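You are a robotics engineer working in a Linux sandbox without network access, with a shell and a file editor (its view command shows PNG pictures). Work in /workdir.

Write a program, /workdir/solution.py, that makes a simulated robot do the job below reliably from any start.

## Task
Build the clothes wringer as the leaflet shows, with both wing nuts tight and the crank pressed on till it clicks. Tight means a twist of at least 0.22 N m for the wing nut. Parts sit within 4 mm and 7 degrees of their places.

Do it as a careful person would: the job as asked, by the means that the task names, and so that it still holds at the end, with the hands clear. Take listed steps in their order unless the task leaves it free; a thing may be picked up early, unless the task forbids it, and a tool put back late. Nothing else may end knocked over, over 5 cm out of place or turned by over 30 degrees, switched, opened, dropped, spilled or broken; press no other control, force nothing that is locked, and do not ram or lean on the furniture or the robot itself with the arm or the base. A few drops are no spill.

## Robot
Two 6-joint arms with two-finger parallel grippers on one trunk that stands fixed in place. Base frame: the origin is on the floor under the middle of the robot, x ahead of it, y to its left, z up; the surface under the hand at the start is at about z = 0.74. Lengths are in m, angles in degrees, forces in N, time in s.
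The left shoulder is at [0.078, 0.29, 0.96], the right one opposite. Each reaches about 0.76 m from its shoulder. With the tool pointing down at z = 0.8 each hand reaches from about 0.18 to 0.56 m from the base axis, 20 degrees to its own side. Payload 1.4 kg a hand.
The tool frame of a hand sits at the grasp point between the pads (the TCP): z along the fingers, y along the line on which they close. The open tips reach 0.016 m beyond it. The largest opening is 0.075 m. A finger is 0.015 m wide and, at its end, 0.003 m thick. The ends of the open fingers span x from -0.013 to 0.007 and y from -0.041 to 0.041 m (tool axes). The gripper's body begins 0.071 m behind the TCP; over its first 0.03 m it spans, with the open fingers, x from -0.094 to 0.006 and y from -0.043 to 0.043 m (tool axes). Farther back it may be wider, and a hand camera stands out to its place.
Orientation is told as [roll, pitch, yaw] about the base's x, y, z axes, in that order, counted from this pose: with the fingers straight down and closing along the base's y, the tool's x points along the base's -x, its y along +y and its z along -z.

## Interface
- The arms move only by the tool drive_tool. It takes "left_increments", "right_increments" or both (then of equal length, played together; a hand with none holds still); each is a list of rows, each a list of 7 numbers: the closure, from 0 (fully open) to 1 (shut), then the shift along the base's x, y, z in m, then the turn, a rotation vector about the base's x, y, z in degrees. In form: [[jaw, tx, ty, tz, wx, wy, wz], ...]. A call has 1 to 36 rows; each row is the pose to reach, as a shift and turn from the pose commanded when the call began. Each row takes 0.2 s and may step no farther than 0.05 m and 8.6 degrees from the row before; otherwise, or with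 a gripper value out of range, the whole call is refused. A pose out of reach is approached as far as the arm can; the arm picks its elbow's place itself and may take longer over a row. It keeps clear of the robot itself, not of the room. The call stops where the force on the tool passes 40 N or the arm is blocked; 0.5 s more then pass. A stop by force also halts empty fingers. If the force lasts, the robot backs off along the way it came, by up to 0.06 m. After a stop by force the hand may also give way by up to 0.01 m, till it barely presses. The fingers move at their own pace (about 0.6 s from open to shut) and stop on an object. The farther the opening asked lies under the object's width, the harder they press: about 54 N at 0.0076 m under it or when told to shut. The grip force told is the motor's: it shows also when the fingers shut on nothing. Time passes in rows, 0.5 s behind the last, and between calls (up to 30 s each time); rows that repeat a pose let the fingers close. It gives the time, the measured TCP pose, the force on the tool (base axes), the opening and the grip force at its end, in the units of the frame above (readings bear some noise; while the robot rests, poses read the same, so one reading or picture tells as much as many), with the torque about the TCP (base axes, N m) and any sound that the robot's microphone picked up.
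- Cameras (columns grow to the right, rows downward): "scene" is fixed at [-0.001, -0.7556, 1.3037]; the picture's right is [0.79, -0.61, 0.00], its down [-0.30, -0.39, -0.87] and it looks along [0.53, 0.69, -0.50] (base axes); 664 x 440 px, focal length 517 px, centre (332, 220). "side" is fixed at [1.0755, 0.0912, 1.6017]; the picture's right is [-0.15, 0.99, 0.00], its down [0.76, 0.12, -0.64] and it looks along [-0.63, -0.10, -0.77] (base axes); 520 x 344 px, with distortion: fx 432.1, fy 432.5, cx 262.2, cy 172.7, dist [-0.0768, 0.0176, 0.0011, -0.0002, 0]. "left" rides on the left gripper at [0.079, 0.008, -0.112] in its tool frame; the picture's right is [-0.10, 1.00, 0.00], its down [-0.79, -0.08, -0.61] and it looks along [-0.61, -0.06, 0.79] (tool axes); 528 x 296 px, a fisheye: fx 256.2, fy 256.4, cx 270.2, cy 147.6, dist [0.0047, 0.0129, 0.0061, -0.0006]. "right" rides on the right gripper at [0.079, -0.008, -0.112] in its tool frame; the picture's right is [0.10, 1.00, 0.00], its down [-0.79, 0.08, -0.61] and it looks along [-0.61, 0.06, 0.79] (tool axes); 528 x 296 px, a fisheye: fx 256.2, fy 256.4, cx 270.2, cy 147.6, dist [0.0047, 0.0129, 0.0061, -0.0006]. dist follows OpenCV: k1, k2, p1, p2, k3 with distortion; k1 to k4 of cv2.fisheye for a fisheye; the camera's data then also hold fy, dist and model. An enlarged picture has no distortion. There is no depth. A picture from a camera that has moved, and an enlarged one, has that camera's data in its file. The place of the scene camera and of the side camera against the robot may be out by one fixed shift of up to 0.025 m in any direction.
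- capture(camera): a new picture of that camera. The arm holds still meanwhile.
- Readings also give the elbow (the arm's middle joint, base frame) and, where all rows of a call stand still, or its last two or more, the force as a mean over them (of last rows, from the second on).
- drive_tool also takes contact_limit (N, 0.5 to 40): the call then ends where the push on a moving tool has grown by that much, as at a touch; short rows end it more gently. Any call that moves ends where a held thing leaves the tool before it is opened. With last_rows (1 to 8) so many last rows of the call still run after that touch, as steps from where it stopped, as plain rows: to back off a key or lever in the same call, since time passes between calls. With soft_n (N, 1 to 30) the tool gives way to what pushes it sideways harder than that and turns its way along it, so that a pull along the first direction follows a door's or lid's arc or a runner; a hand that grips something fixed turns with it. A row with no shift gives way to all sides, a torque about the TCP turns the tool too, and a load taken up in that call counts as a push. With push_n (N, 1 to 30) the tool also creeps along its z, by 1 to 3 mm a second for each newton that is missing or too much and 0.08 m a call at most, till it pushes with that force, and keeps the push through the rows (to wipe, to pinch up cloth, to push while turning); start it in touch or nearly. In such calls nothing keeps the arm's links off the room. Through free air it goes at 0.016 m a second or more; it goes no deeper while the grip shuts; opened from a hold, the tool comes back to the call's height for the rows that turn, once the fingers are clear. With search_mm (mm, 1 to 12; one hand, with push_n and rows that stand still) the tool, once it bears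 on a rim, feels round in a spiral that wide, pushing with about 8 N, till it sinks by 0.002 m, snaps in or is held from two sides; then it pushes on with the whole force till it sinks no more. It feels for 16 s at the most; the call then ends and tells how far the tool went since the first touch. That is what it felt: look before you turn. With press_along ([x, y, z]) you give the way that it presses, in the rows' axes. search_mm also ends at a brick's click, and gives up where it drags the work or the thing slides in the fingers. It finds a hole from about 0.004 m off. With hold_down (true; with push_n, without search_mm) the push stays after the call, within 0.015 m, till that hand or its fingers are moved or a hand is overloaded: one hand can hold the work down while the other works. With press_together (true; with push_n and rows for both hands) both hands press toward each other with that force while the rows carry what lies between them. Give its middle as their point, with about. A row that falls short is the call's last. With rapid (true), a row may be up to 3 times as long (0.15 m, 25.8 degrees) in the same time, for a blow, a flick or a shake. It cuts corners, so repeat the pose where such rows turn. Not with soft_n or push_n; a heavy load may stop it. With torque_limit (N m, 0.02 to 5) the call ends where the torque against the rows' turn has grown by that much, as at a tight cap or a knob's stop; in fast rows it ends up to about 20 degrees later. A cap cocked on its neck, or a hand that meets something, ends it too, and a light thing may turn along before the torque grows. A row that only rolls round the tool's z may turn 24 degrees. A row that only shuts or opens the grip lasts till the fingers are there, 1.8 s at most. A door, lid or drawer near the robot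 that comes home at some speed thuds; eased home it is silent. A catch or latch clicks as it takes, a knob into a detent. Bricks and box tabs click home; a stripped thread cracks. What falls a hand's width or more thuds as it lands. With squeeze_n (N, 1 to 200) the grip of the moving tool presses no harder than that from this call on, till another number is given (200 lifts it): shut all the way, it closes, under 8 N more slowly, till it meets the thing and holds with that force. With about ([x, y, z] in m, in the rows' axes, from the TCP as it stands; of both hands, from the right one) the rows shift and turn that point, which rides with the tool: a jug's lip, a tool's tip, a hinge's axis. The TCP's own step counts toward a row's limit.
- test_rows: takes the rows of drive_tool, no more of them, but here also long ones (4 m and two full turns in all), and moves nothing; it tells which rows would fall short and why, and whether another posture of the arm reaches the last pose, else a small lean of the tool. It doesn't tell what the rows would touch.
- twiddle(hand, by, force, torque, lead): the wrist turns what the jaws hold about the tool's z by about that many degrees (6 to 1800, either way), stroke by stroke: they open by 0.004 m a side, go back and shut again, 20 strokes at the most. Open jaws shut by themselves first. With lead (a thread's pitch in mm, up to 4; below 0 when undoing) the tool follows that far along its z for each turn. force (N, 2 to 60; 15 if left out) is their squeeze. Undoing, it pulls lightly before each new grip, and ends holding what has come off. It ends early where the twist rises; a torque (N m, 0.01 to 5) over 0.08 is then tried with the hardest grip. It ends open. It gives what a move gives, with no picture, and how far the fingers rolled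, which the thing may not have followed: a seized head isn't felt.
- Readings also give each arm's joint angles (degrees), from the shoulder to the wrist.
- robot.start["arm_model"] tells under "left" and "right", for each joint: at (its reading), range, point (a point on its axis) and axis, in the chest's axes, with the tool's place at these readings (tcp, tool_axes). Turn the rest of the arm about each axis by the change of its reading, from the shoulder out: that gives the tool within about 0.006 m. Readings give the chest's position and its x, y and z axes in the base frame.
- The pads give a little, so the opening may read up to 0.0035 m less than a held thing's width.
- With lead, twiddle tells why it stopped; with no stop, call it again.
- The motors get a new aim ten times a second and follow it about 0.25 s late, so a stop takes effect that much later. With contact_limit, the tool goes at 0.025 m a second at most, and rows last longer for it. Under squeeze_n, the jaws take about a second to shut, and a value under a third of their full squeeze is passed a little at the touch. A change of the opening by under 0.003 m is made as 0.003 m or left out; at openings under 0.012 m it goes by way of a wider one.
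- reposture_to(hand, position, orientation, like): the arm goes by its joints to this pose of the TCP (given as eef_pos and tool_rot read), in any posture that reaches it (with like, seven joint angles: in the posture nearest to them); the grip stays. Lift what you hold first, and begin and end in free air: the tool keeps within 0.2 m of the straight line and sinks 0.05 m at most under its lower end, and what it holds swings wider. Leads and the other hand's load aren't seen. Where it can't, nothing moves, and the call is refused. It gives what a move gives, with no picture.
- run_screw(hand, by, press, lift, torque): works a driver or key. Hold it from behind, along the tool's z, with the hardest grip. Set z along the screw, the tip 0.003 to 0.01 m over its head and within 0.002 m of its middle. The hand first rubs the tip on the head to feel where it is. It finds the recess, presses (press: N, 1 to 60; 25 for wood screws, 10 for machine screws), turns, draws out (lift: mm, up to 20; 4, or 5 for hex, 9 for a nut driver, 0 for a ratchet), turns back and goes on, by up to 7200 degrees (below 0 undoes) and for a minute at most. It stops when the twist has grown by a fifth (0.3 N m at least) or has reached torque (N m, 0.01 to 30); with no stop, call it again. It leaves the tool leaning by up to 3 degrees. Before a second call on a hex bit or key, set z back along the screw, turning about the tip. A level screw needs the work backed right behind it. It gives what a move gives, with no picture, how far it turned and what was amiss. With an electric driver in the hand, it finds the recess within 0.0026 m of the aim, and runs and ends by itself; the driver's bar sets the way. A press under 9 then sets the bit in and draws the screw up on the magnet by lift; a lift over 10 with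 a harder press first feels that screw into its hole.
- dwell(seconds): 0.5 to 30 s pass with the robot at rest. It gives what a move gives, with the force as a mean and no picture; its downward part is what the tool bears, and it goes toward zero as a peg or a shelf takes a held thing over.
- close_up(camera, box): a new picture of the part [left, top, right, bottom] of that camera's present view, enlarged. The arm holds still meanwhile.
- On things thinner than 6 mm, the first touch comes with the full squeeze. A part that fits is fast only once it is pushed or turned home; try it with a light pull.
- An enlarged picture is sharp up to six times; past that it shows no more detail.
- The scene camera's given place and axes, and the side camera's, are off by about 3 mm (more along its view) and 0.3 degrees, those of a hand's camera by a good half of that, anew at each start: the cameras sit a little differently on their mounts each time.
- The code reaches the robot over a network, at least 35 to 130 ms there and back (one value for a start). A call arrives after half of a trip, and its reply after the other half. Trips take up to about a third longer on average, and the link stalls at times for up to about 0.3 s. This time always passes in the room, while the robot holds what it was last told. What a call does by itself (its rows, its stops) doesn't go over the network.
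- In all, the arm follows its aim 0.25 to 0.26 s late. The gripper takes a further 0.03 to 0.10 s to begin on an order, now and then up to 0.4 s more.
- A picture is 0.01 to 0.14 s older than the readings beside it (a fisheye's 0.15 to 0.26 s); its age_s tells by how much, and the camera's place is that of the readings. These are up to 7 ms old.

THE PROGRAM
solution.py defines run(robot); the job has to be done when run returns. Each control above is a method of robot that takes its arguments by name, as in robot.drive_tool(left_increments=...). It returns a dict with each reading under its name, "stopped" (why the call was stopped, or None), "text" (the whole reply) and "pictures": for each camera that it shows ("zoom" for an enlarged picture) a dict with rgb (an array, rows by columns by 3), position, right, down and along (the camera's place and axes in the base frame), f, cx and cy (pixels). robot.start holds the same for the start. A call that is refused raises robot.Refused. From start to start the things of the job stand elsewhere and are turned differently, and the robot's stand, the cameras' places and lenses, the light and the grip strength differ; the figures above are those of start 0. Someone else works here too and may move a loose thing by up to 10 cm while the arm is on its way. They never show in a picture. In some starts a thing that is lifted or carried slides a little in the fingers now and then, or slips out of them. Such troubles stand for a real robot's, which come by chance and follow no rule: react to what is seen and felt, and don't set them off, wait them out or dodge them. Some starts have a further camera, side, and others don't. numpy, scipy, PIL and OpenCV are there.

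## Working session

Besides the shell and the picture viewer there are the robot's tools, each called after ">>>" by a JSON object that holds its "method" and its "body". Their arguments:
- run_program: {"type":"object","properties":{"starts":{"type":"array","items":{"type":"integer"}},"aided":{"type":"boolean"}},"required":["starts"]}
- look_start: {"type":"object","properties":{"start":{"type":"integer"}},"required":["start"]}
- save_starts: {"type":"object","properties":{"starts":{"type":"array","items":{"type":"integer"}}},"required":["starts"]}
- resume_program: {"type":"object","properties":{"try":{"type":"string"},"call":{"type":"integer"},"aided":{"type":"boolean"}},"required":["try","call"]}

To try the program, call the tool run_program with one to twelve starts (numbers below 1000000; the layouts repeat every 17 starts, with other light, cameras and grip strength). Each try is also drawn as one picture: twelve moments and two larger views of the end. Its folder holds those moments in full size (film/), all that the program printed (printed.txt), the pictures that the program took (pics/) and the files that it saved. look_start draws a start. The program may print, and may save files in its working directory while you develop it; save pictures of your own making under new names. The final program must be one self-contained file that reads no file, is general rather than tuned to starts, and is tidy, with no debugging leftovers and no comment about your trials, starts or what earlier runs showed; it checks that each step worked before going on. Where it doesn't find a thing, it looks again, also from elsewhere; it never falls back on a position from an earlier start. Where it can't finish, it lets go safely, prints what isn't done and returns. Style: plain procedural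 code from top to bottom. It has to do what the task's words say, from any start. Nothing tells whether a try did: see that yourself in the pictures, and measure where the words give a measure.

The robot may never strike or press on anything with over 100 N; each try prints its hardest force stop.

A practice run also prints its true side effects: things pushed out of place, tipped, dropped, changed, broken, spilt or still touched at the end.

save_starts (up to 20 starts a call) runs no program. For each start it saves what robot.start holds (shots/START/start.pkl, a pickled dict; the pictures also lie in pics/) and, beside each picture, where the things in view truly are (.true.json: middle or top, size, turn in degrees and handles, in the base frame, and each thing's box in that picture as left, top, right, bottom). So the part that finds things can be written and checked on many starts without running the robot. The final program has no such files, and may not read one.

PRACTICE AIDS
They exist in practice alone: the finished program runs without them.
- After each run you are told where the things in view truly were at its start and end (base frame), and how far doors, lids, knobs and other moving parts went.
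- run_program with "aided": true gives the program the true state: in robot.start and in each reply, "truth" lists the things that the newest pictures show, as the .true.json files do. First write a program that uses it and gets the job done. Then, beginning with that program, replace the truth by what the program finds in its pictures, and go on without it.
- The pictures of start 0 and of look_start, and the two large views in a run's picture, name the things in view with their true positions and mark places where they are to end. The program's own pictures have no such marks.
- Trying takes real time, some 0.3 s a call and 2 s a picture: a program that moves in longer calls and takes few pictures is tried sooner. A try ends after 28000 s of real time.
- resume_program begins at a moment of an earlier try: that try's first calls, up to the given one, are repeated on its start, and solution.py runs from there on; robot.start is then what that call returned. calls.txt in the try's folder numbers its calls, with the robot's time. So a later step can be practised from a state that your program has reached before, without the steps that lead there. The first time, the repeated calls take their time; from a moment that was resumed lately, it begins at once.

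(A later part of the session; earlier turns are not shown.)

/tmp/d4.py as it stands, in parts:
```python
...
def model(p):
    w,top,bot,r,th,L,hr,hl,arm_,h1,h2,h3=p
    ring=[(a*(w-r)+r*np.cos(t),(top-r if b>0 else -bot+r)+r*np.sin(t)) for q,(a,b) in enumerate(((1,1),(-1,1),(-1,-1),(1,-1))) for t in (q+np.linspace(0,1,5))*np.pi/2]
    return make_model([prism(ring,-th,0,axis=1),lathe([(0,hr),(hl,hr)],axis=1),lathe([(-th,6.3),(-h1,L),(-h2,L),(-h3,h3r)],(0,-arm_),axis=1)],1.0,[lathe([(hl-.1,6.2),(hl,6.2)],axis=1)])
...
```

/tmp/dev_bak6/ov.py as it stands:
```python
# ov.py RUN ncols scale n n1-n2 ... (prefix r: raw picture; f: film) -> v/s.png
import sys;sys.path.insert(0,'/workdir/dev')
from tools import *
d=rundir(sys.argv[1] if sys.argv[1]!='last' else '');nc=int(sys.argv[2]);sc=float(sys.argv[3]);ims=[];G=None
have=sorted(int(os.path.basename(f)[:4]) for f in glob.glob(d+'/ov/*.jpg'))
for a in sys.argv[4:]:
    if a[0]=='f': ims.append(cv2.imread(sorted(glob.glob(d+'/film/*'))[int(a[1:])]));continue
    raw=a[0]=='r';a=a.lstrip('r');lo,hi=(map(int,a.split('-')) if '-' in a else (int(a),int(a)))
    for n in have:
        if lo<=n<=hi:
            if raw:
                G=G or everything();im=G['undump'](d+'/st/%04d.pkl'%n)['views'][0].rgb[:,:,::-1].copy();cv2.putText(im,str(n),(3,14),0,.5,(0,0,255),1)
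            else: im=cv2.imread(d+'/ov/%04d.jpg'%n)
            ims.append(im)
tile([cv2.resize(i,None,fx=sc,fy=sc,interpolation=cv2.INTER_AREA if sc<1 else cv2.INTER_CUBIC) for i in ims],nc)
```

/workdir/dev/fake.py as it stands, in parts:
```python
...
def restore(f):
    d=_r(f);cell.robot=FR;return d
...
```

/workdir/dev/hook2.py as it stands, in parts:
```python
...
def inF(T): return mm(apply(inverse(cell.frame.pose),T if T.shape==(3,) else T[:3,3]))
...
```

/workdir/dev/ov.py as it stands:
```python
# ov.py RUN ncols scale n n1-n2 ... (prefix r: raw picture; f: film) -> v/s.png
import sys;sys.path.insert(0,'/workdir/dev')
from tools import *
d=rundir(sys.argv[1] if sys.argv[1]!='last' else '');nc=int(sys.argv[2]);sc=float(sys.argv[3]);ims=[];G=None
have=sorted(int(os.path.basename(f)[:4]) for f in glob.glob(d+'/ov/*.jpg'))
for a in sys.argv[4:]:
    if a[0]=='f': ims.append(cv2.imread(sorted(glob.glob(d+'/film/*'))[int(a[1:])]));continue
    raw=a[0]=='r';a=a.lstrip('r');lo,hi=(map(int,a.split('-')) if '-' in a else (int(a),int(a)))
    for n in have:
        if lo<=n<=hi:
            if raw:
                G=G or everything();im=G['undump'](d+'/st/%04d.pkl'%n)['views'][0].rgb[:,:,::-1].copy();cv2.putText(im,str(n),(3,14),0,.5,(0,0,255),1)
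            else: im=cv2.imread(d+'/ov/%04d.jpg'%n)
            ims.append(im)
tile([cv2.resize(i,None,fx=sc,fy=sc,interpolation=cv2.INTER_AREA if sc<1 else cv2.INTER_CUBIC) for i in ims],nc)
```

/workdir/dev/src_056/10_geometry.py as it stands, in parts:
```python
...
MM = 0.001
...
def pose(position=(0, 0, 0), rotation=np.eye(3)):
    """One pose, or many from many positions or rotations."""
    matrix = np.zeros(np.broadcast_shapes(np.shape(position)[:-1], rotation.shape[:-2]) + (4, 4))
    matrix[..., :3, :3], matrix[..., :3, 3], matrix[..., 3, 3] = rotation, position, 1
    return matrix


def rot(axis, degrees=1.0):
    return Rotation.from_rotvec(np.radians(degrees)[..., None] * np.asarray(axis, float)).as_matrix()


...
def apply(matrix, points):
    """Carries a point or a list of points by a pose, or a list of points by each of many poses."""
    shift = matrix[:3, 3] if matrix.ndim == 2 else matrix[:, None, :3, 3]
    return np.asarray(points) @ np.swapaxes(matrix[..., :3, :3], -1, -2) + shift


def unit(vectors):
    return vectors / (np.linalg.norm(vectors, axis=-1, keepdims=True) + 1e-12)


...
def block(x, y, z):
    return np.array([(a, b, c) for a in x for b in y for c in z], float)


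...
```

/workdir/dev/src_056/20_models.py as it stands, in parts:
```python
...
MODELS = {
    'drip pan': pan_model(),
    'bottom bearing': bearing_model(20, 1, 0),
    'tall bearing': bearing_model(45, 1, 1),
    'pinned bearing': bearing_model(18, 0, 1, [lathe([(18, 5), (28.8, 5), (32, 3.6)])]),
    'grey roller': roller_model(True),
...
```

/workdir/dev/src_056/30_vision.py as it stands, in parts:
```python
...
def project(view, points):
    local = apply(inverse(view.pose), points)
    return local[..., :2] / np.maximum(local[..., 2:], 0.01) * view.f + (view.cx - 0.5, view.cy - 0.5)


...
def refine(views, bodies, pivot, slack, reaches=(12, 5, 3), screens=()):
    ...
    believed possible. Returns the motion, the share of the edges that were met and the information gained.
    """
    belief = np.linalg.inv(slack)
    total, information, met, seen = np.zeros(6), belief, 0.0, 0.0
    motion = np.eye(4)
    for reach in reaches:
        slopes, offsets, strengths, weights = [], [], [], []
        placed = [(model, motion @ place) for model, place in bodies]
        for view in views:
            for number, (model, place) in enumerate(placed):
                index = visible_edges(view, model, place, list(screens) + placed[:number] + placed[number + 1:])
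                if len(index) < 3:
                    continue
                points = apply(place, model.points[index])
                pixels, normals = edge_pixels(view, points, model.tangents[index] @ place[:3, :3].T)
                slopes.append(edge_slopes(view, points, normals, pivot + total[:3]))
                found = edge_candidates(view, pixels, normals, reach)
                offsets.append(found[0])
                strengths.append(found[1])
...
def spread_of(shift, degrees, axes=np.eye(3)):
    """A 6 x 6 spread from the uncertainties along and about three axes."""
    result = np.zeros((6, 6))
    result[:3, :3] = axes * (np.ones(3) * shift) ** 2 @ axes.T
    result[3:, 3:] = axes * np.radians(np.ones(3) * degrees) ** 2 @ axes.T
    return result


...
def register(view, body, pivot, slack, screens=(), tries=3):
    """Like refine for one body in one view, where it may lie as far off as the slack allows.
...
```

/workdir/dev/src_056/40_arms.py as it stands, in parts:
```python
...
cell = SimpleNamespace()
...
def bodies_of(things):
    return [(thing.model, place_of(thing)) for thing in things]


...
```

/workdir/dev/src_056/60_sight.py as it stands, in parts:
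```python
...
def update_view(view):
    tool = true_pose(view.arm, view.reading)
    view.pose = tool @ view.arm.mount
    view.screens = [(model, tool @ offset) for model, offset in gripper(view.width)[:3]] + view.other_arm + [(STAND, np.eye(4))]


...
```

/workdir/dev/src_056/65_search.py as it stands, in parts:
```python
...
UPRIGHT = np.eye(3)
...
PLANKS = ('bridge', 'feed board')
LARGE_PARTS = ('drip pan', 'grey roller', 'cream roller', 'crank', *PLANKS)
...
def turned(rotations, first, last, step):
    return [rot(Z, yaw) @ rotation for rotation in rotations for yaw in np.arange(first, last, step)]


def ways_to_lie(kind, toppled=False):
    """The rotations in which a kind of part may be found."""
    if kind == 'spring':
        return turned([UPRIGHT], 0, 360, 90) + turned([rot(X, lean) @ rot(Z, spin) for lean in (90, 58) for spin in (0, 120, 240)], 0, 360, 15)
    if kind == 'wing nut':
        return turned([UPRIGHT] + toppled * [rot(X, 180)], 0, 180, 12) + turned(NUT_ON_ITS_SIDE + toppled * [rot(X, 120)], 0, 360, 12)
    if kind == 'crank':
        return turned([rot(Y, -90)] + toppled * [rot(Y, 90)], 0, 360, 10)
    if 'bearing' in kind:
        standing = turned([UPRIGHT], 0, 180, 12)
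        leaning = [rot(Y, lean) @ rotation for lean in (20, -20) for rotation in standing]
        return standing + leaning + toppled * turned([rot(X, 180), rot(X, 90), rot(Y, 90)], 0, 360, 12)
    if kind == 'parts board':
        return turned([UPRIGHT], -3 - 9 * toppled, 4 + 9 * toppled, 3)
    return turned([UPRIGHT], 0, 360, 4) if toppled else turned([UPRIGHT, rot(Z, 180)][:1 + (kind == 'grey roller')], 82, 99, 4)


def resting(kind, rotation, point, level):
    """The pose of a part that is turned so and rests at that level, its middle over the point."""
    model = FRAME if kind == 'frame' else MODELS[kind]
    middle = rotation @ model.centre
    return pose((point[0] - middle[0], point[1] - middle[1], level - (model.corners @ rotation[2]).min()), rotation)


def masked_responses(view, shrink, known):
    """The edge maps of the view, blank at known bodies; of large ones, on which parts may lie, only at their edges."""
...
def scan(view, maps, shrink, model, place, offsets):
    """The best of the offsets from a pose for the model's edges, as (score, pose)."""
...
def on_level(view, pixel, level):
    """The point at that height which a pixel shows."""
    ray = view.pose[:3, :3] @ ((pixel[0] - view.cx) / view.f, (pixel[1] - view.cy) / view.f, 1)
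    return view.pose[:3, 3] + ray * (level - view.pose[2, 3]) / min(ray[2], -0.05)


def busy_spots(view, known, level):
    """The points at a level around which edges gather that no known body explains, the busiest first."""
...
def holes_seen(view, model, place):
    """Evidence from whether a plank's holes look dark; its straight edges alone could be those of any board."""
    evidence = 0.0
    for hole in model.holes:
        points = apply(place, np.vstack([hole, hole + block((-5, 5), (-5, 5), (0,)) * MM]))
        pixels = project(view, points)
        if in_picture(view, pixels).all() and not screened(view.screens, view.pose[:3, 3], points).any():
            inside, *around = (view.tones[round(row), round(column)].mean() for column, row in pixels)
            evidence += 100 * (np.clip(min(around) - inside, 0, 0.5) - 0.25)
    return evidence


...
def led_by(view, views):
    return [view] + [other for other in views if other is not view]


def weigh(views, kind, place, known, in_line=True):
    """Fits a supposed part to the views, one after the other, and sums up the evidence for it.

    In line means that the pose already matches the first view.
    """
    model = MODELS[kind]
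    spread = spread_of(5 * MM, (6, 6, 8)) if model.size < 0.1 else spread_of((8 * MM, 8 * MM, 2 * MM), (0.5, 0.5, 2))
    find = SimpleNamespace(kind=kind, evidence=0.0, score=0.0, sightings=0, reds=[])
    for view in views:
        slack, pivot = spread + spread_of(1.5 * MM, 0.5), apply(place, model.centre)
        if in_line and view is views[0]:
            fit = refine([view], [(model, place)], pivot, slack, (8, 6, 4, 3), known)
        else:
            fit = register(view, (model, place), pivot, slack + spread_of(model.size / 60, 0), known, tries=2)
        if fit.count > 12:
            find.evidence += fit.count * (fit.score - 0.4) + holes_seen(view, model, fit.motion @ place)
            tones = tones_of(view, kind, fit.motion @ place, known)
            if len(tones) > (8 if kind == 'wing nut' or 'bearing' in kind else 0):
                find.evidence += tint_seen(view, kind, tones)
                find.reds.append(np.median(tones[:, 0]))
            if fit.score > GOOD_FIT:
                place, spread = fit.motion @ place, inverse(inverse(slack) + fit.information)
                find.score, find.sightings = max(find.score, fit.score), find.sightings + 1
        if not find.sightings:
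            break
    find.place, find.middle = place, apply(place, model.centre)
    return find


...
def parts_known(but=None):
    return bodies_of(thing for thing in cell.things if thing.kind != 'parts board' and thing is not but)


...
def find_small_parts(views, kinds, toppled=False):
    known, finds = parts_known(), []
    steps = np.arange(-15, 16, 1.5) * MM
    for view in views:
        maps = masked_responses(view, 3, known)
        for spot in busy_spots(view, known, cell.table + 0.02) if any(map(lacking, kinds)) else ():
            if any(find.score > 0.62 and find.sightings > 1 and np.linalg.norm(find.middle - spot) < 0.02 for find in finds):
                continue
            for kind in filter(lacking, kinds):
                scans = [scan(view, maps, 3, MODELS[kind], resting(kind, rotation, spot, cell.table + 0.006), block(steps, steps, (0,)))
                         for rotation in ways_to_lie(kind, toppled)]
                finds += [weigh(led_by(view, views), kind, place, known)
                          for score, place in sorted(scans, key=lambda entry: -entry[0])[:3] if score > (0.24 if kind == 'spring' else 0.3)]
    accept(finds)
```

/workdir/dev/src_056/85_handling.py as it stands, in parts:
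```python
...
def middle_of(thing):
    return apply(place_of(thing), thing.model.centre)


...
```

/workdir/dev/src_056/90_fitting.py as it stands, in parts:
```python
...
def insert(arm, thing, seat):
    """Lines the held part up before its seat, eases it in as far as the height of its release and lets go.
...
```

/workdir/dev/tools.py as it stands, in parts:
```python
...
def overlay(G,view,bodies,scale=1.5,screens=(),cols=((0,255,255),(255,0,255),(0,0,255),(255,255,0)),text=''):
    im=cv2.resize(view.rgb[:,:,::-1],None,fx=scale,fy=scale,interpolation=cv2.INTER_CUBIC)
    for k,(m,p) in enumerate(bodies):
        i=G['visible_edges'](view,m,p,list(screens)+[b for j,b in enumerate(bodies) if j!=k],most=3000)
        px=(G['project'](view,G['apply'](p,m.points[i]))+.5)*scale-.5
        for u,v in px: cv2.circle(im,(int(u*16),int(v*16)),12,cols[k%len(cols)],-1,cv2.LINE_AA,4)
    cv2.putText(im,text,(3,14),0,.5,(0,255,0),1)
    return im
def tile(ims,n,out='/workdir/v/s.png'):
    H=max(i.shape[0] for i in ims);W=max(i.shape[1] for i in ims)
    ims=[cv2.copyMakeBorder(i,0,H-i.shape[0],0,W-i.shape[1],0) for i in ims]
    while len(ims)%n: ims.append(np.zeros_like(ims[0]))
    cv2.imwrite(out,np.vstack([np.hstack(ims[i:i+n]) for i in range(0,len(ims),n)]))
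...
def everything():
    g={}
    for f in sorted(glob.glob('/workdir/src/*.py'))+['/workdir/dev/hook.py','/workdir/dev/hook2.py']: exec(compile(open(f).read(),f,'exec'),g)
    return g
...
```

```bash
cd /workdir; cat > dev/u2.py <<'E'
import sys;sys.path.insert(0,'/workdir/dev')
from tools import *
g=everything();globals().update(g)
R='/workdir/runs/056_start108/st/'
ns=[26,28,35,37,40,42]
views=[restore(R+'%04d.pkl'%n)['views'][0] for n in ns]
restore(R+'0044.pkl')
for v in views:
    v.arm=cell.arms[v.arm.name=='right'];update_view(v)
known=parts_known();m=MODELS['spring'];best=[]
for lean in (58,66,74):
  for flip in (0,180):
    for spin in range(0,360,60):
        p=cell.frame.pose@pose((-.088,.049,.015),rot(Y,lean+flip)@rot(Z,spin))@pose(-m.centre)
        fit=register(views[1],(m,p),apply(p,m.centre),spread_of(3*MM,6),known,2)
        best.append((fit.score,fit.count,lean,spin,fit.motion@p))
best.sort(key=lambda b:-b[0])
for b in best[:8]: print(np.round(b[:4],2),inF(apply(b[4],m.centre)),np.round(b[4][:3,2],2))
p=best[0][4];ims=[]
for n,v in zip(ns,views):
    fit=register(v,(m,p),apply(p,m.centre),spread_of(3*MM,3),known,2);q=fit.motion@p
    print(n,round(fit.score,2),round(fit.count),inF(apply(q,m.centre)),np.round(q[:3,2],2))
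    u,w=project(v,apply(q,m.centre)).astype(int)
    a=overlay(g,v,[(m,q)],4,known);b=cv2.resize(v.rgb[:,:,::-1],None,fx=4,fy=4,interpolation=cv2.INTER_CUBIC)
    for im in (b,a): ims.append(im[max(0,4*w-160):4*w+160,max(0,4*u-160):4*u+160])
tile(ims,4)
f=weigh(led_by(views[1],views[:4]),'spring',p,known);print(f.evidence,f.score,f.sightings)
E
python3 dev/u2.py
```

```text
[  0.59 124.45  58.   180.  ] [-90.9  49.6  13.8] [-0.84  0.23 -0.49]
[  0.58 125.4   66.   180.  ] [-91.5  49.6  14.2] [-0.86  0.23 -0.45]
[  0.58 125.74  66.     0.  ] [-91.5  49.7  14.2] [ 0.86 -0.23  0.45]
[  0.58 125.66  58.     0.  ] [-90.9  49.6  13.8] [ 0.84 -0.23  0.49]
[  0.58 125.67  58.   240.  ] [-91.3  49.6  12.5] [-0.86  0.23 -0.45]
[  0.58 128.43  66.   300.  ] [-91.3  49.5  12.3] [ 0.87 -0.23  0.43]
[  0.58 126.81  58.   240.  ] [-92.7  49.8  13.3] [ 0.85 -0.22  0.48]
[  0.58 124.32  66.    60.  ] [-91.1  49.5  15. ] [ 0.86 -0.22  0.46]
26 0.49 104 [-92.8  51.4  12.7] [-0.84  0.24 -0.49]
28 0.58 126 [-91.2  49.6  14.1] [-0.84  0.24 -0.49]
35 0.5 33 [-90.7  55.1  15.3] [-0.84  0.23 -0.48]
37 0.5 101 [-88.1  51.1  17.1] [-0.85  0.22 -0.47]
40 0.54 97 [-89.3  48.7  15.2] [-0.85  0.23 -0.48]
42 0.46 90 [-90.   48.7  13.5] [-0.83  0.24 -0.5 ]
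46.72476103041704 0.5827235429011342 4
```

View /workdir/v/s.png

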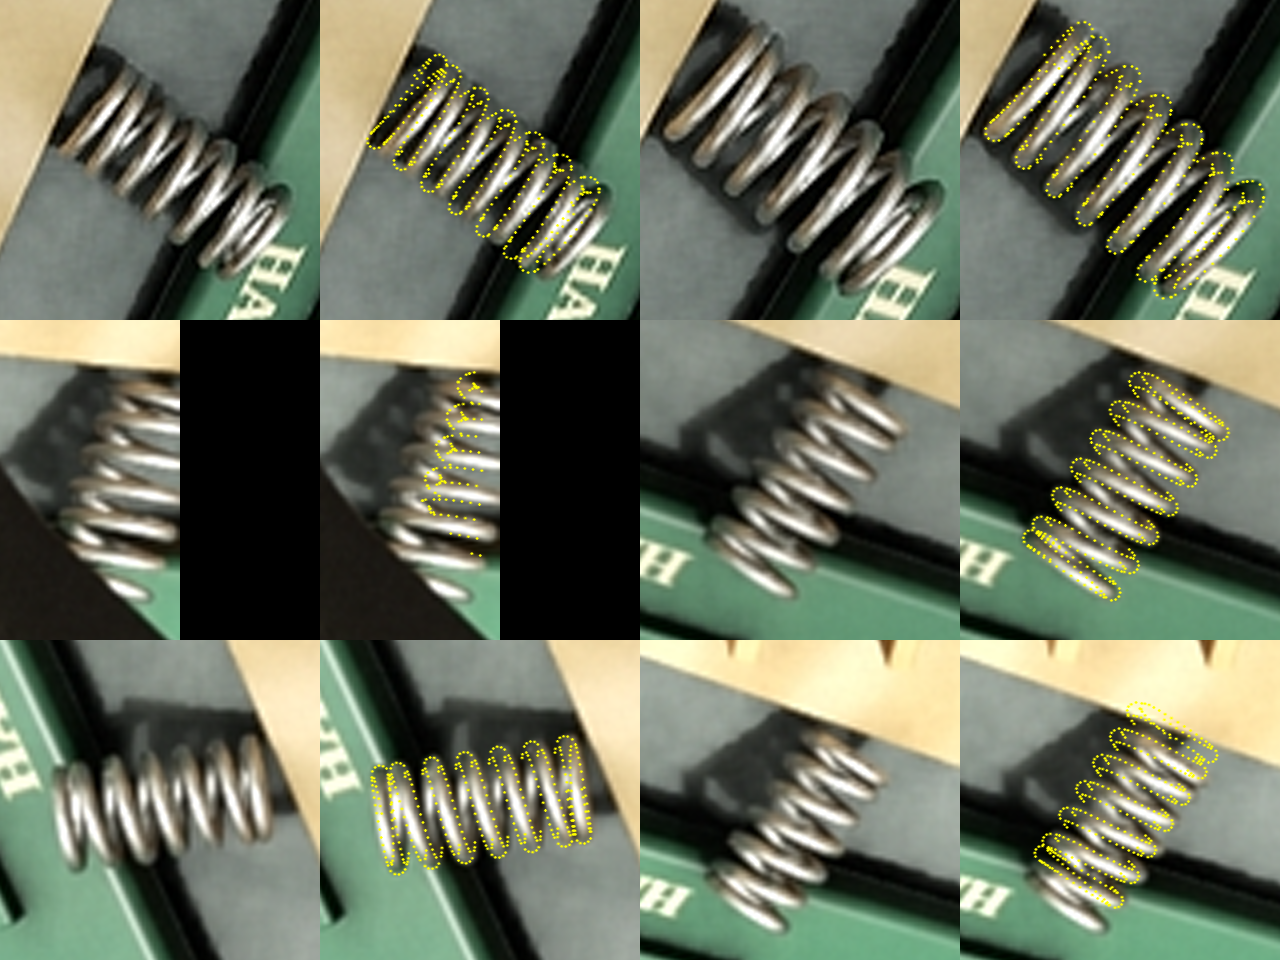

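```bash
cd /workdir; cat > dev/u3.py <<'E'
import sys;sys.path.insert(0,'/workdir/dev')
from tools import *
g=everything();globals().update(g)
R='/workdir/runs/056_start108/st/'
ns=[26,28,35,37,40,42,44,46]
views=[restore(R+'%04d.pkl'%n)['views'][0] for n in ns]
restore(R+'0048.pkl')
for v in views:
    v.arm=cell.arms[v.arm.name=='right'];update_view(v)
known=parts_known();m=MODELS['spring'];allb=bodies_of(cell.things)
for shrink,mask,inl,lev in ((3,known,True,.006),(3,allb,True,.006),(2,allb,True,.006),(2,allb,True,0.0),(3,allb,False,.006),(2,allb,False,0.003),(1,allb,False,0.003)):
    t=time.time();out=[]
    steps=np.arange(-15,16,1.5 if shrink>2 else 1)*MM
    for n,v in zip(ns,views):
        maps=masked_responses(v,shrink,mask);best=(0,0,0)
        for spot in busy_spots(v,mask,cell.table+.02):
            if np.linalg.norm(inF(spot)[:2]-(-88,49))>35: continue
            scans=[scan(v,maps,shrink,m,resting('spring',r,spot,cell.table+lev),block(steps,steps,(0,))) for r in ways_to_lie('spring')]
            for sc,p in sorted(scans,key=lambda e:-e[0])[:3]:
                f=weigh(led_by(v,views[:4] if n<40 else views[4:6]),'spring',p,known,inl)
                best=max(best,(round(f.score,2),round(f.evidence),round(float(sc),2)))
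        out.append(best)
    print(shrink,mask is allb,inl,lev,[tuple(map(float,o)) for o in out],round(time.time()-t,1))
E
python3 dev/u3.py
```

```text
3 False True 0.006 [(0.0, 0.0, 0.26), (0.45, 17.0, 0.37), (0.51, 25.0, 0.28), (0.0, 0.0, 0.0), (0.0, 0.0, 0.0), (0.0, 0.0, 0.0), (0.0, 0.0, 0.0), (0.0, 0.0, 0.0)] 4.6
3 True True 0.006 [(0.0, 0.0, 0.26), (0.0, 1.0, 0.33), (0.0, 0.0, 0.0), (0.0, 0.0, 0.0), (0.0, 0.0, 0.0), (0.0, 0.0, 0.0), (0.0, 0.0, 0.0), (0.0, 0.0, 0.0)] 3.9
2 True True 0.006 [(0.56, 35.0, 0.26), (0.56, 39.0, 0.35), (0.46, -30.0, 0.25), (0.57, 45.0, 0.28), (0.52, 22.0, 0.28), (0.45, 10.0, 0.27), (0.0, 0.0, 0.0), (0.0, 1.0, 0.2)] 9.1
2 True True 0.0 [(0.56, 41.0, 0.27), (0.57, 46.0, 0.35), (0.45, -30.0, 0.26), (0.56, 39.0, 0.27), (0.53, 21.0, 0.27), (0.5, 17.0, 0.27), (0.0, 0.0, 0.0), (0.0, 1.0, 0.21)] 8.5
3 True False 0.006 [(0.55, 41.0, 0.26), (0.63, 24.0, 0.24), (0.0, 0.0, 0.0), (0.43, -30.0, 0.26), (0.0, 0.0, 0.0), (0.0, 1.0, 0.26), (0.0, 0.0, 0.0), (0.0, 0.0, 0.22)] 9.3
2 True False 0.003 [(0.58, 50.0, 0.28), (0.58, 43.0, 0.25), (0.47, -34.0, 0.25), (0.5, 26.0, 0.27), (0.51, 20.0, 0.26), (0.52, 21.0, 0.28), (0.0, 0.0, 0.0), (0.51, 29.0, 0.2)] 13.0
1 True False 0.003 [(0.57, 45.0, 0.27), (0.57, 42.0, 0.33), (0.46, -14.0, 0.24), (0.56, 37.0, 0.28), (0.54, 22.0, 0.28), (0.51, 21.0, 0.29), (0.0, 0.0, 0.0), (0.54, 31.0, 0.23)] 14.1
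```

```bash
cd /workdir; grep -n -E "feed board" runs/056_start110/out.txt | grep -v " fit " | cut -c1-200 | head -40; ls runs/056_start110/ov | tail -130 | tr '\n' ' '
```

```text
1421:[938 1790s] TAKE l feed board [-62.3 379.2  26.3] w46 tilt40 yaw-1 [0. 0. 7.]
1429:feed board: the left arm was stopped: stopped in row 6 (left hand): the held thing left the tool; the commanded pose is now the measured one
1431:feed board: the feed board has slipped out of the fingers
1434:[955 1816s] SEARCH feed board
1457:feed board: a feed board is missing
1489:feed board: the feed board is not in its seat
1492:[1028 2021s] SEARCH feed board
1515:feed board: a feed board is missing
1545:feed board: the feed board is not in its seat
1546:Giving up: the feed board could not be fitted
1547:Not done: feed board, feed board, crank
0715.jpg 0717.jpg 0724.jpg 0726.jpg 0728.jpg 0731.jpg 0733.jpg 0735.jpg 0738.jpg 0739.jpg 0742.jpg 0750.jpg 0755.jpg 0758.jpg 0760.jpg 0764.jpg 0766.jpg 0768.jpg 0772.jpg 0775.jpg 0776.jpg 0778.jpg 0779.jpg 0781.jpg 0782.jpg 0784.jpg 0785.jpg 0787.jpg 0788.jpg 0790.jpg 0791.jpg 0797.jpg 0798.jpg 0803.jpg 0805.jpg 0811.jpg 0816.jpg 0821.jpg 0826.jpg 0831.jpg 0836.jpg 0841.jpg 0846.jpg 0851.jpg 0857.jpg 0862.jpg 0867.jpg 0872.jpg 0877.jpg 0882.jpg 0887.jpg 0892.jpg 0898.jpg 0903.jpg 0908.jpg 0913.jpg 0918.jpg 0923.jpg 0933.jpg 0937.jpg 0941.jpg 0943.jpg 0945.jpg 0949.jpg 0955.jpg 0957.jpg 0959.jpg 0962.jpg 0964.jpg 0966.jpg 0968.jpg 0970.jpg 0972.jpg 0974.jpg 0976.jpg 0979.jpg 0981.jpg 0983.jpg 0985.jpg 0989.jpg 0991.jpg 0993.jpg 0995.jpg 0997.jpg 0999.jpg 1001.jpg 1003.jpg 1007.jpg 1010.jpg 1011.jpg 1012.jpg 1015.jpg 1016.jpg 1017.jpg 1022.jpg 1023.jpg 1024.jpg 1028.jpg 1033.jpg 1035.jpg 1037.jpg 1039.jpg 1042.jpg 1044.jpg 1046.jpg 1048.jpg 1050.jpg 1052.jpg 1054.jpg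 1056.jpg 1060.jpg 1062.jpg 1065.jpg 1067.jpg 1071.jpg 1073.jpg 1075.jpg 1077.jpg 1079.jpg 1081.jpg 1085.jpg 1088.jpg 1089.jpg 1090.jpg 1093.jpg 1094.jpg 1095.jpg 1099.jpg 1100.jpg 1101.jpg 
```

```bash
cd /workdir; python3 dev/ov.py 056_start110 3 0.75 941 949 957 959 962 964 1033 1035 1037
```

```text
(no output)
```

View /workdir/v/s.png

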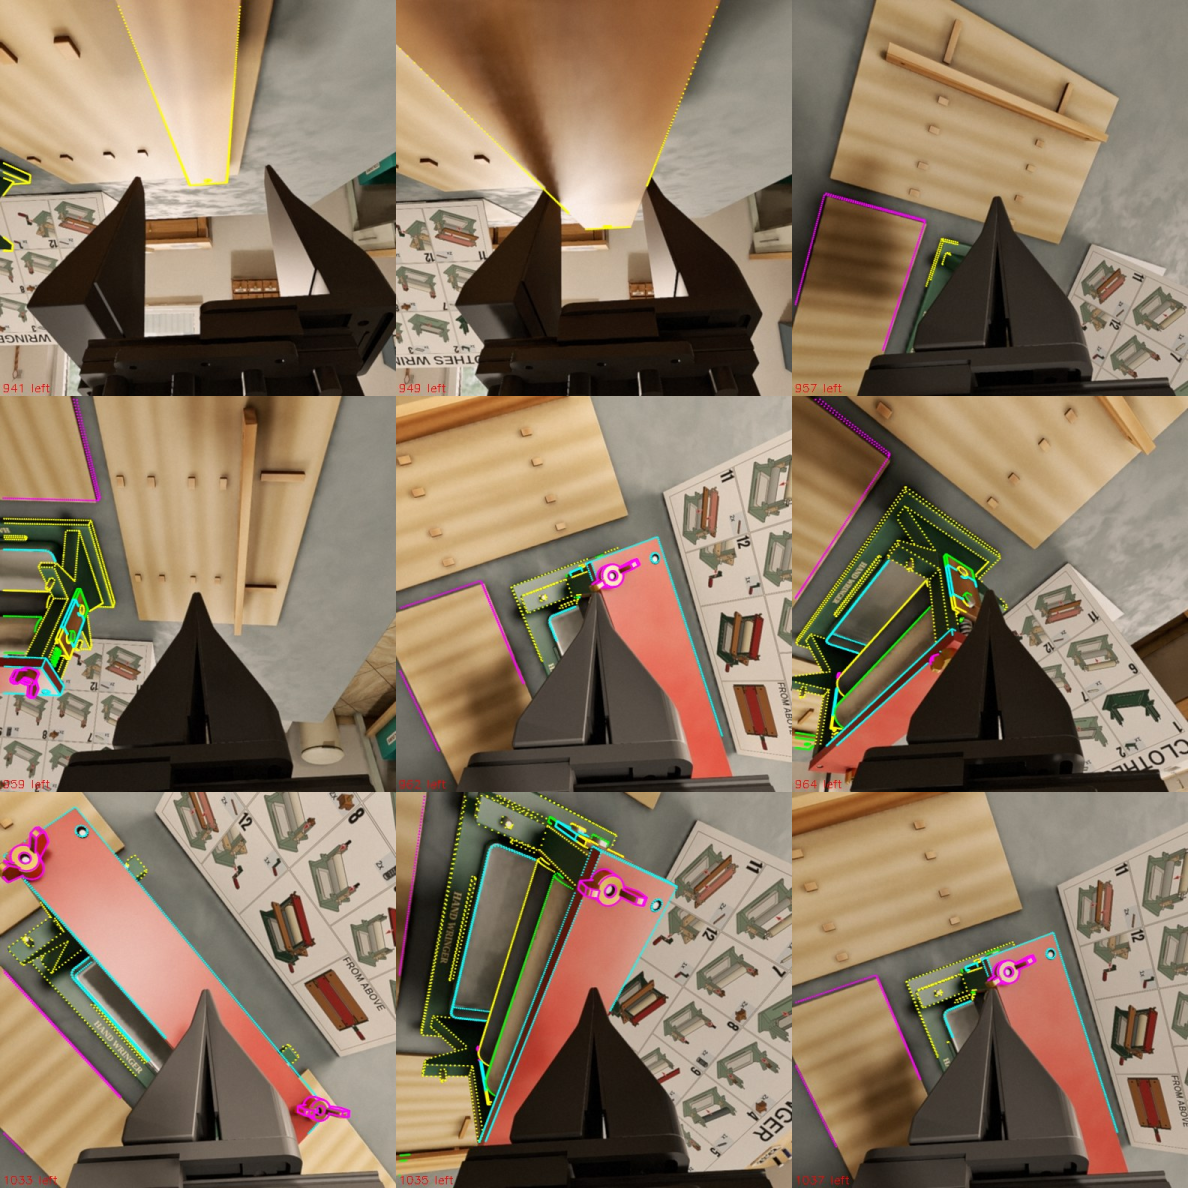

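```bash
cd /workdir; python3 - <<'E'
import sys; sys.path.insert(0,'/workdir/dev'); from sub import *
sub('65',("""    if kind == 'parts board':
        return turned([UPRIGHT], -3""","""    if kind in PLANKS and toppled:
        return turned([UPRIGHT], 0, 180, 4) + turned([rot(Y, roll) for roll in (20, 55, 90)], 0, 360, 4)
    if kind == 'parts board':
        return turned([UPRIGHT], -3"""),
("""    evidence = 0.0
    for hole in model.holes:""","""    evidence = 0.0
    for hole in model.holes if unit(view.pose[:3, 3] - place[:3, 3]) @ place[:3, 2] > 0.2 else ():"""),
("""    spread = spread_of(5 * MM, (6, 6, 8)) if model.size < 0.1 else spread_of((8 * MM, 8 * MM, 2 * MM), (0.5, 0.5, 2))
""","""    spread = spread_of(5 * MM, (6, 6, 8)) if model.size < 0.1 else spread_of((8 * MM, 8 * MM, 2 * MM), (0.5, 0.5, 2))
    if kind in PLANKS and place[2, 2] < 0.97:
        spread += spread_of(5 * MM, (1, 10, 1), place[:3, :3])
"""),
("""    steps = np.arange(-15, 16, 1.5) * MM
    for view in views:
        maps = masked_responses(view, 3, known)
""","""    for view in views:
        maps = {shrink: masked_responses(view, shrink, known) for shrink in (2, 3)}
"""),
("""                scans = [scan(view, maps, 3, MODELS[kind], resting(kind, rotation, spot, cell.table + 0.006), block(steps, steps, (0,)))
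                         for rotation in ways_to_lie(kind, toppled)]
""","""                shrink = 2 if kind == 'spring' else 3
                steps = np.arange(-15, 16, shrink / 2) * MM
                places = [resting(kind, rotation, spot, cell.table + 0.006) for rotation in ways_to_lie(kind, toppled)]
                scans = [scan(view, maps[shrink], shrink, MODELS[kind], place, block(steps, steps, (0,))) for place in places]
"""))
E
python3 dev/u1.py | tail -25 | cut -c1-200; python3 dev/u1.py 40 42 | tail -8 | cut -c1-200
cat > dev/u4.py <<'E'
import sys;sys.path.insert(0,'/workdir/dev')
from tools import *
g=everything();globals().update(g)
R='/workdir/runs/056_start110/st/'
def a(finds,_a=g['accept']):
    for f in sorted(finds,key=lambda f:-f.evidence)[:3]: print('  ',f.kind,inF(f.middle),np.round(f.place[:3,2],2),np.round(f.place[:3,1],2),f'e{f.evidence:.0f} s{f.score:.2f} n{f.sightings}')
    _a(finds)
g['accept']=a
for ns in eval(sys.argv[1]):
    views=[restore(R+'%04d.pkl'%n)['views'][0] for n in ns]
    for v in views:
        v.arm=cell.arms[v.arm.name=='right'];update_view(v)
    spot=on_level(views[0],(264,264),cell.table+.02);t=time.time();print(ns,inF(spot))
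    g['find_large_parts']([(spot,views)],LARGE_PARTS,0.17,True)
    print([(inF(middle_of(t))) for t in cell.things if t.kind=='feed board'],time.time()-t)
E
python3 dev/u4.py "[(957,959),(962,964),(966,968),(970,972),(974,976),(979,981),(983,985)]"
```

```text
[('frame', array([ -0. ,  -0. , 103.4])), ('parts board', array([-164.6,    6.3,    4. ])), ('drip pan', array([   0.7, -239.1,   17.9])), ('cream roller', array([-59. , 299.8,  26.7])), ('grey roller
[array([-230.,  144.]), array([-102.,   58.]), array([-228.,  128.]), array([-74.,  35.]), array([-195.,   43.]), array([-169.,  210.]), array([-161.,  199.]), array([-94., 120.]), array([-208.,   97.
[array([-103.,   50.]), array([-74.,  23.]), array([-235.,   30.]), array([-218.,   32.]), array([-203.,  -26.]), array([-72., -27.]), array([-96., 108.])]
[array([-101.,   35.]), array([ -55., -165.]), array([-237., -155.]), array([  -9., -165.]), array([-148., -182.]), array([-227., -187.]), array([-116., -216.]), array([-160., -146.]), array([-166., -
[array([-228.,  127.]), array([-102.,   39.]), array([-224.,  -37.]), array([-137., -111.]), array([-200.,  -34.]), array([-217.,  -80.]), array([-203.,  -86.]), array([-71.,  -6.]), array([-231.,  -8
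26 from [-104.9   57.4   21.1] [-0.73  0.42  0.53] -> [-104.9   57.4   21.1] [-0.73  0.42  0.53] e-4 s0.00 n0 [np.float32(4.6110406)] low 6.0 []
26 from [-104.9   58.4   21.1] [-0.73  0.42  0.53] -> [-104.9   58.4   21.1] [-0.73  0.42  0.53] e-7 s0.00 n0 [np.float32(4.461308)] low 6.0 []
26 from [-106.9   58.5   21.1] [-0.73  0.42  0.53] -> [-106.9   58.5   21.1] [-0.73  0.42  0.53] e-7 s0.00 n0 [np.float32(5.0789504)] low 6.0 []
26 from [-87.5  49.6  21.1] [ 0.73 -0.42  0.53] -> [-87.5  49.6  21.1] [ 0.73 -0.42  0.53] e-1 s0.00 n0 [np.float32(4.2297025)] low 6.0 []
26 from [-87.5  49.6  21.1] [ 0.73 -0.42  0.53] -> [-93.3  47.5  14.1] [ 0.73 -0.44  0.52] e15 s0.50 n2 [np.float32(4.4782186), np.float32(5.1899786), np.float32(5.3873153), np.float32(4.869681)] low 
26 from [-87.5  50.6  21.1] [ 0.82 -0.22  0.53] -> [-89.9  49.9  12.8] [ 0.81 -0.2   0.56] e31 s0.52 n4 [np.float32(4.7644706), np.float32(4.6709266), np.float32(5.3712635), np.float32(5.198614)] low 
28 from [-94.3  51.6  21.1] [ 0.82 -0.22  0.53] -> [-89.4  47.2  19.1] [ 0.86 -0.22  0.46] e46 s0.57 n4 [np.float32(4.304543), np.float32(5.335872), np.float32(5.256235), np.float32(4.9058104)] low 4.
28 from [-107.3   53.7   21.1] [-0.82  0.22  0.53] -> [-107.3   53.7   21.1] [-0.82  0.22  0.53] e-1 s0.00 n0 [np.float32(4.4521847)] low 6.0 []
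28 from [-94.3  50.6  21.1] [ 0.82 -0.22  0.53] -> [-90.7  47.7  16.5] [ 0.82 -0.24  0.51] e39 s0.54 n4 [np.float32(4.199054), np.float32(4.1455956), np.float32(4.987072), np.float32(5.0616198)] low 1
35 from [-98.7  37.9  21.1] [ 0.85 -0.    0.53] -> [-91.6  47.4  14.5] [ 0.81 -0.06  0.59] e30 s0.50 n4 [np.float32(5.088171), np.float32(4.79409), np.float32(4.0770116), np.float32(4.9771867)] low -1
35 from [-96.6  43.9  21.1] [-0.73 -0.42  0.53] -> [-96.6  43.9  21.1] [-0.73 -0.42  0.53] e1 s0.00 n0 [np.float32(5.1079893)] low 6.0 []
35 from [-101.6   43.9   21.1] [-0.73 -0.42  0.53] -> [-101.6   44.4   21.1] [-0.77 -0.38  0.52] e-33 s0.45 n1 [np.float32(4.9865828), np.float32(4.350178), np.float32(4.8783994), np.float32(4.8608127
37 from [-104.6   41.8   21.1] [-0.22 -0.82  0.53] -> [-104.6   41.8   21.1] [-0.22 -0.82  0.53] e-10 s0.00 n0 [np.float32(4.83007)] low 6.0 []
37 from [-104.6   41.8   21.1] [-0.22 -0.82  0.53] -> [-104.6   41.8   21.1] [-0.22 -0.82  0.53] e-9 s0.00 n0 [np.float32(5.0340962)] low 6.0 []
37 from [-104.6   41.8   21.1] [-0.22 -0.82  0.53] -> [-104.6   41.8   21.1] [-0.22 -0.82  0.53] e-7 s0.00 n0 [np.float32(4.946055)] low 6.0 []
[('spring', array([-246.9,    6.6,   16.4])), ('spring', array([-89.4,  47.2,  19.1]))]
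[array([-223.,  123.]), array([-102.,   34.]), array([-224.,  -47.]), array([-237.,  -60.]), array([-205.,  -87.]), array([-189.,  -83.])]
40 from [-98.   42.   21.1] [ 0.82 -0.22  0.53] -> [-96.9  41.7  20.3] [ 0.83 -0.2   0.52] e9 s0.49 n1 [np.float32(5.1289024), np.float32(4.919103)] low 5.3 []
40 from [-99.   46.   21.1] [ 0.85 -0.    0.53] -> [-93.5  43.4  18.7] [ 0.87 -0.04  0.5 ] e10 s0.46 n2 [np.float32(5.1506476), np.float32(4.940843)] low 3.9 []
40 from [-98.   44.   21.1] [ 0.85 -0.    0.53] -> [-94.4  43.   19.5] [ 0.84 -0.05  0.53] e9 s0.47 n2 [np.float32(5.0880985), np.float32(4.912951)] low 4.3 []
42 from [-104.4   35.5   21.1] [-0.22 -0.82  0.53] -> [-104.4   35.5   21.1] [-0.22 -0.82  0.53] e-8 s0.00 n0 [np.float32(4.7859225)] low 6.0 []
42 from [-94.3  46.4  21.1] [ 0.85 -0.    0.53] -> [-93.6  44.8  15.9] [ 0.86 -0.09  0.51] e17 s0.49 n2 [np.float32(5.0284376), np.float32(5.0880985)] low 1.1 []
42 from [-95.3  41.4  21.1] [ 0.82 -0.22  0.53] -> [-94.8  44.8  19.5] [ 0.87 -0.17  0.46] e20 s0.50 n2 [np.float32(5.4990215), np.float32(5.461313)] low 5.1 []
[('spring', array([-246.9,    6.6,   16.4]))]
(957, 959) [-35.9 225.7  20. ]
   feed board [-63.8 342.7  35.6] [ 0.04 -1.   -0.01] [ 1.    0.04 -0.  ] e148 s0.86 n2
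   feed board [-63.8 342.7  35.8] [-0.04  1.    0.01] [-1.   -0.04  0.01] e146 s0.89 n2
   feed board [-86.7 342.7  27.5] [ 0.04 -1.   -0.01] [ 1.    0.04 -0.  ] e139 s0.82 n2
[array([ -69.1, -435.9,   21.9]), array([-63.8, 342.7,  35.6])] 8.657235383987427
(962, 964) [ 19.1 102.1  20. ]
   feed board [-44.4 202.3  29. ] [0.   0.2  0.98] [-1.    0.02  0.  ] e33 s0.67 n2
   feed board [-43.2 214.2  17.8] [0.   0.12 0.99] [-1.    0.02  0.  ] e23 s0.64 n2
   feed board [-25.1 201.8  31.5] [0.   0.2  0.98] [-1.    0.02 -0.  ] e-4 s0.63 n2
[array([ -68.8, -436.3,   21.9])] 8.283731937408447
(966, 968) [ 86.  381.7  20. ]
   feed board [-55.  398.7  33.9] [0.01 0.   1.  ] [ 1.   -0.01 -0.01] e72 s0.75 n2
   feed board [-62.  344.2  38.1] [-0.04  1.    0.  ] [-1.   -0.04 -0.  ] e53 s0.89 n2
   feed board [-65.1 343.5  34.3] [ 0.04 -1.   -0.01] [1.   0.04 0.  ] e32 s0.92 n2
[array([ -68.6, -436.2,   21.9]), array([-55. , 398.7,  33.9])] 7.372095823287964
(970, 972) [-263.6  101.1   19.9]
   feed board [-206.7   30.4   16.7] [-0.01  0.    1.  ] [ 0.02  1.   -0.  ] e-13 s0.62 n2
   feed board [-95.5 216.1  24.6] [0.   0.13 0.99] [-1.    0.02  0.  ] e-21 s0.67 n2
   feed board [-352.4  216.8   16.5] [-0. -0.  1.] [0.01 1.   0.  ] e-56 s0.80 n2
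[array([ -68. , -436.4,   21.9])] 8.027218103408813
(974, 976) [-186.4  384.9   19.9]
   feed board [-120.2  403.6   38.7] [ 0.   -0.22  0.98] [ 1.   -0.01 -0.01] e14 s0.56 n2
   feed board [-96.3 402.4  23.4] [-0.   -0.21  0.98] [ 1.   -0.01  0.  ] e-21 s0.71 n2
   feed board [-96.3 402.5  23.6] [-0.01 -0.21  0.98] [ 1.   -0.01  0.  ] e-22 s0.71 n2
[array([ -67.8, -436.5,   21.9])] 8.193365335464478
(979, 981) [ -13.1 -138.3   20. ]
   feed board [-106.9 -192.8   37.7] [-0.41 -0.71  0.57] [ 0.87 -0.5   0.  ] e5 s0.00 n0
   feed board [ -50.7 -212.8   31.3] [0.01 0.31 0.95] [-1.    0.05 -0.  ] e4 s0.66 n2
   feed board [-124.7 -199.4   30.3] [0.01 0.31 0.95] [-1.    0.04 -0.01] e-1 s0.73 n1
[array([ -67.8, -436.6,   21.9])] 6.9181482791900635
(983, 985) [-274.5 -148.9   19.9]
   feed board [-205.9  -17.2   15.3] [-0.01  0.    1.  ] [ 0.01  1.   -0.  ] e34 s0.68 n2
   feed board [-205.8  -14.2   23.4] [-0.41  0.    0.91] [-0.01 -1.   -0.  ] e15 s0.62 n2
   feed board [-334.6 -281.9   43.5] [ 1.   -0.02 -0.02] [0.02 1.   0.  ] e8 s0.57 n2
[array([ -67.3, -436.5,   21.9])] 8.10899829864502
```

```bash
cd /workdir; python3 - <<'E'
import sys; sys.path.insert(0,'/workdir/dev'); from sub import *
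sub('65',("""        maps = {shrink: masked_responses(view, shrink, known) for shrink in (2, 3)}
""","""        coarse, fine = masked_responses(view, 3, known), masked_responses(view, 2, bodies_of(cell.things))
"""),
("""                shrink = 2 if kind == 'spring' else 3
""","""                maps, shrink, least = (fine, 2, 0.24) if kind == 'spring' else (coarse, 3, 0.3)
"""),
("maps[shrink], shrink, MODELS","maps, shrink, MODELS"),
("if score > (0.24 if kind == 'spring' else 0.3)]","if score > least]"))
E
python3 dev/u1.py | tail -1 | cut -c1-200; python3 dev/u1.py 40 42 | tail -6 | cut -c1-200; cat dev/fake.py dev/fake2.py dev/dry.sh; sed -n 1415,1440p runs/056_start110/out.txt | cut -c1-200
```

```text
[('spring', array([-246.9,    6.6,   16.4])), ('spring', array([-92.7,  50.8,  18.2]))]
40 from [-88.   41.9  21.1] [ 0.82 -0.22  0.53] -> [-88.8  44.7  17.6] [ 0.84 -0.25  0.49] e12 s0.49 n2 [np.float32(5.0514293), np.float32(4.7412496)] low 2.9 []
40 from [-89.   42.9  21.1] [ 0.82 -0.22  0.53] -> [-92.8  44.   17.4] [ 0.83 -0.19  0.52] e18 s0.52 n2 [np.float32(4.7963195), np.float32(5.058088)] low 2.4 []
42 from [-91.3  41.4  21.1] [ 0.82 -0.22  0.53] -> [-91.1  44.6  20.4] [ 0.82 -0.25  0.52] e18 s0.50 n2 [np.float32(4.849816), np.float32(4.7963195)] low 5.4 []
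42 from [-92.3  42.4  21.1] [ 0.82 -0.22  0.53] -> [-94.   44.   19.8] [ 0.78 -0.27  0.56] e19 s0.53 n2 [np.float32(5.139825), np.float32(5.000398)] low 4.5 []
42 from [-91.3  44.4  21.1] [ 0.73 -0.42  0.53] -> [-91.3  44.4  21.1] [ 0.73 -0.42  0.53] e2 s0.00 n0 [np.float32(4.989865)] low 6.0 []
[('spring', array([-246.9,    6.6,   16.4])), ('spring', array([-93.6,  42.6,  17.6]))]
# fake.py CKFILE [first last] : kinematic dry run of the planner from a checkpoint
import sys;sys.path.insert(0,'/workdir/dev')
from tools import *
g=everything();globals().update(g)
def f_drive(arm,commands,pace=.04,**o):
    motor=arm.joints;n=0
    for a,b in zip([arm.command]+list(commands),commands):
        l,an=gap(a,b);n+=int(max(l/pace,an/min(7.5,400*pace)))+1
    for j in joints_for(arm,np.array(commands))-arm.sag: motor=motor.clip(j-LAG,j+LAG)
    follow_play(arm,commands);arm.command=commands[-1]
    if leeway(motor)<-1: log('  !! leeway',motor)
    arm.joints=motor;arm.reading=tool_at(arm,motor);arm.width=arm.opening if arm.opening>0 else FK.width
    DEV.calls+=1;DEV.t+=.2*n+.7
FK=SimpleNamespace(width=0)
g['drive']=f_drive
def f_snap(arm,*a): DEV.calls+=1;DEV.t+=.5;return SimpleNamespace(arm=arm)
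g['find_spin']=g['find_side']=lambda *a:None;g['snap']=f_snap;g['observe']=lambda *a,**k:True;g['checkpoint']=lambda t:log('==',t,f'cpu {time.process_time():.0f}')
g['more_hooks']()
_t=g['take']
def f_take(arm,thing,grip,*a,**k): FK.width=grip.widths[0];return _t(arm,thing,grip,*a,**k)
g['take']=f_take
FR=SimpleNamespace(Refused=ZeroDivisionError)
def f_tighten(seat): seat.done=True
g['tighten']=lambda s:None;g['sits']=lambda *a:True;g['slide_on']=lambda *a:True;g['push']=lambda *a:setattr(cell,'sounds','snap'*(a[0].side<0)) or True;g['regain_frame']=lambda:None;g['start_thread']=lambda *a:True
_r=restore
def restore(f):
    d=_r(f);cell.robot=FR;return d
if __name__=='__main__':
    f=sys.argv[1];f=f if '/' in f else f'/workdir/ck/{f}.pkl'
    restore(f);cell.seats=leaflet_seats()
    a,b=(map(int,sys.argv[2:4]) if len(sys.argv)>3 else (0,17))
    for k,seat in enumerate(cell.seats[:b]):
        if k<a:
            th=[t for t in held_by(None) if t.kind==seat.kind][0];th.holder,th.pose,seat.part=cell.frame,seat.place,th;seat.done=True
        else:
            try: g['fill'](seat)
            except Exception: traceback.print_exc(limit=-3,file=sys.stdout);dump(dict(cell=vars(cell)),'/tmp/fail.pkl');break
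import sys;sys.path.insert(0,'/workdir/dev')
from fake import *
restore(sys.argv[1]);g['fresh_seats']()
for seat in cell.seats[:int(sys.argv[2])]:
    if seat.part is None: g['fill'](seat)
#!/bin/bash
# dry.sh a b S1 S2 : dry runs of two layouts
export OMP_NUM_THREADS=1 OPENBLAS_NUM_THREADS=1; a=$1; b=$2; shift; shift
for s in "$@"; do python3 -u /workdir/dev/fake.py $s $a $b > /tmp/f$s.txt 2>&1 & done; wait
for s in "$@"; do echo "--- $s"; grep -v -E " M | settle|took|ended|sits|push|==" /tmp/f$s.txt | cut -c1-120 | sed -E 's/ +/ /g; s/\[ /[/g'; tail -1 /tmp/f$s.txt; done
[933 1771s]  fit r wing nut 0.74 n87 x20 e21 [-0.9  4.9 -0.3] [  0.4  -0.9 -44.7]
[933 1771s]  fit r wing nut 0.78 n67 x1 e24 [ 0.2  1.6 -0.5] [0.  0.3 5.8]
[933 1771s]  fit r wing nut 0.78 n67 x1 e24 [ 0.2  1.6 -0.5] [0.  0.3 5.8]
[933 1771s]  fit r frame 0.67 n66 x1 e16 [-0.   0.3 -0.4] [-0.1  0.1  0.1]
[937 1779s]  fit l frame 0.70 n77 x1 e22 [ 1.6 -1.5  0.8] [0.2 0.2 0.5]
[937 1779s] == CK wing nut wall 4310 cpu 565
[938 1790s] TAKE l feed board [-62.3 379.2  26.3] w46 tilt40 yaw-1 [0. 0. 7.]
[941 1795s]  fit l feed board 0.77 n124 x3 e42 [ 7.5  0.3 -5.3] [ 0.2 -0.2 -0.6]
[943 1798s]  fit l feed board 0.72 n144 x2 e43 [ 7.5 -0.4  0.2] [ 0.2  0.3 -0. ]
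[945 1800s]  fit l feed board 0.72 n135 x1 e40 [ 2.6 -0.6  0. ] [ 0.4 -0.  -0.2]
[947 1803s]  took 45.4  [ 0.  -0.8 -0.9] [-0.3  0.   0. ]
[949 1805s]  fit l feed board 0.75 n128 x9 e39 [0.2 1.7 0.7] [ 0.3 -0.2  0.1]
[949 1805s] PASS [310.3  -1.8 886.6] [-11.78  43.95  28.43] tilt58 yaw-100
[950 1811s] STOPPED stopped in row 6 (left hand): the held thing left the tool; the commanded pose is now the measured one
feed board: the left arm was stopped: stopped in row 6 (left hand): the held thing left the tool; the commanded pose is now the measured one
[950 1811s] RECOVER
feed board: the feed board has slipped out of the fingers
[951 1812s] RECOVER
[955 1816s]  fit l frame 0.69 n88 x0 e24 [ 0.5  1.1 -0.3] [ 0.1  0.2 -0. ]
[955 1816s] SEARCH feed board
[957 1820s]  fit l frame 0.68 n9 x0 e2 [0.6 1.5 0.3] [0.1 0.1 0. ]
[959 1824s]  fit l frame 0.73 n73 x1 e23 [-0.9  1.8  0. ] [ 0.3 -0.  -0.3]
[962 1836s]  fit l frame 0.71 n26 x0 e8 [0.8 0.2 0.4] [-0.1 -0.1  0.1]
[964 1840s]  fit l frame 0.72 n74 x0 e22 [ 0.1  0.1 -0.2] [ 0.2 -0.2 -0.3]
[966 1848s]  fit l frame 0.75 n45 x2 e14 [-2.   1.  -1.4] [ 0.2 -0.2 -0.1]
[968 1850s]  fit l frame 0.74 n82 x1 e26 [0.3 1.4 0.6] [ 0.3 -0.3 -0.2]
```

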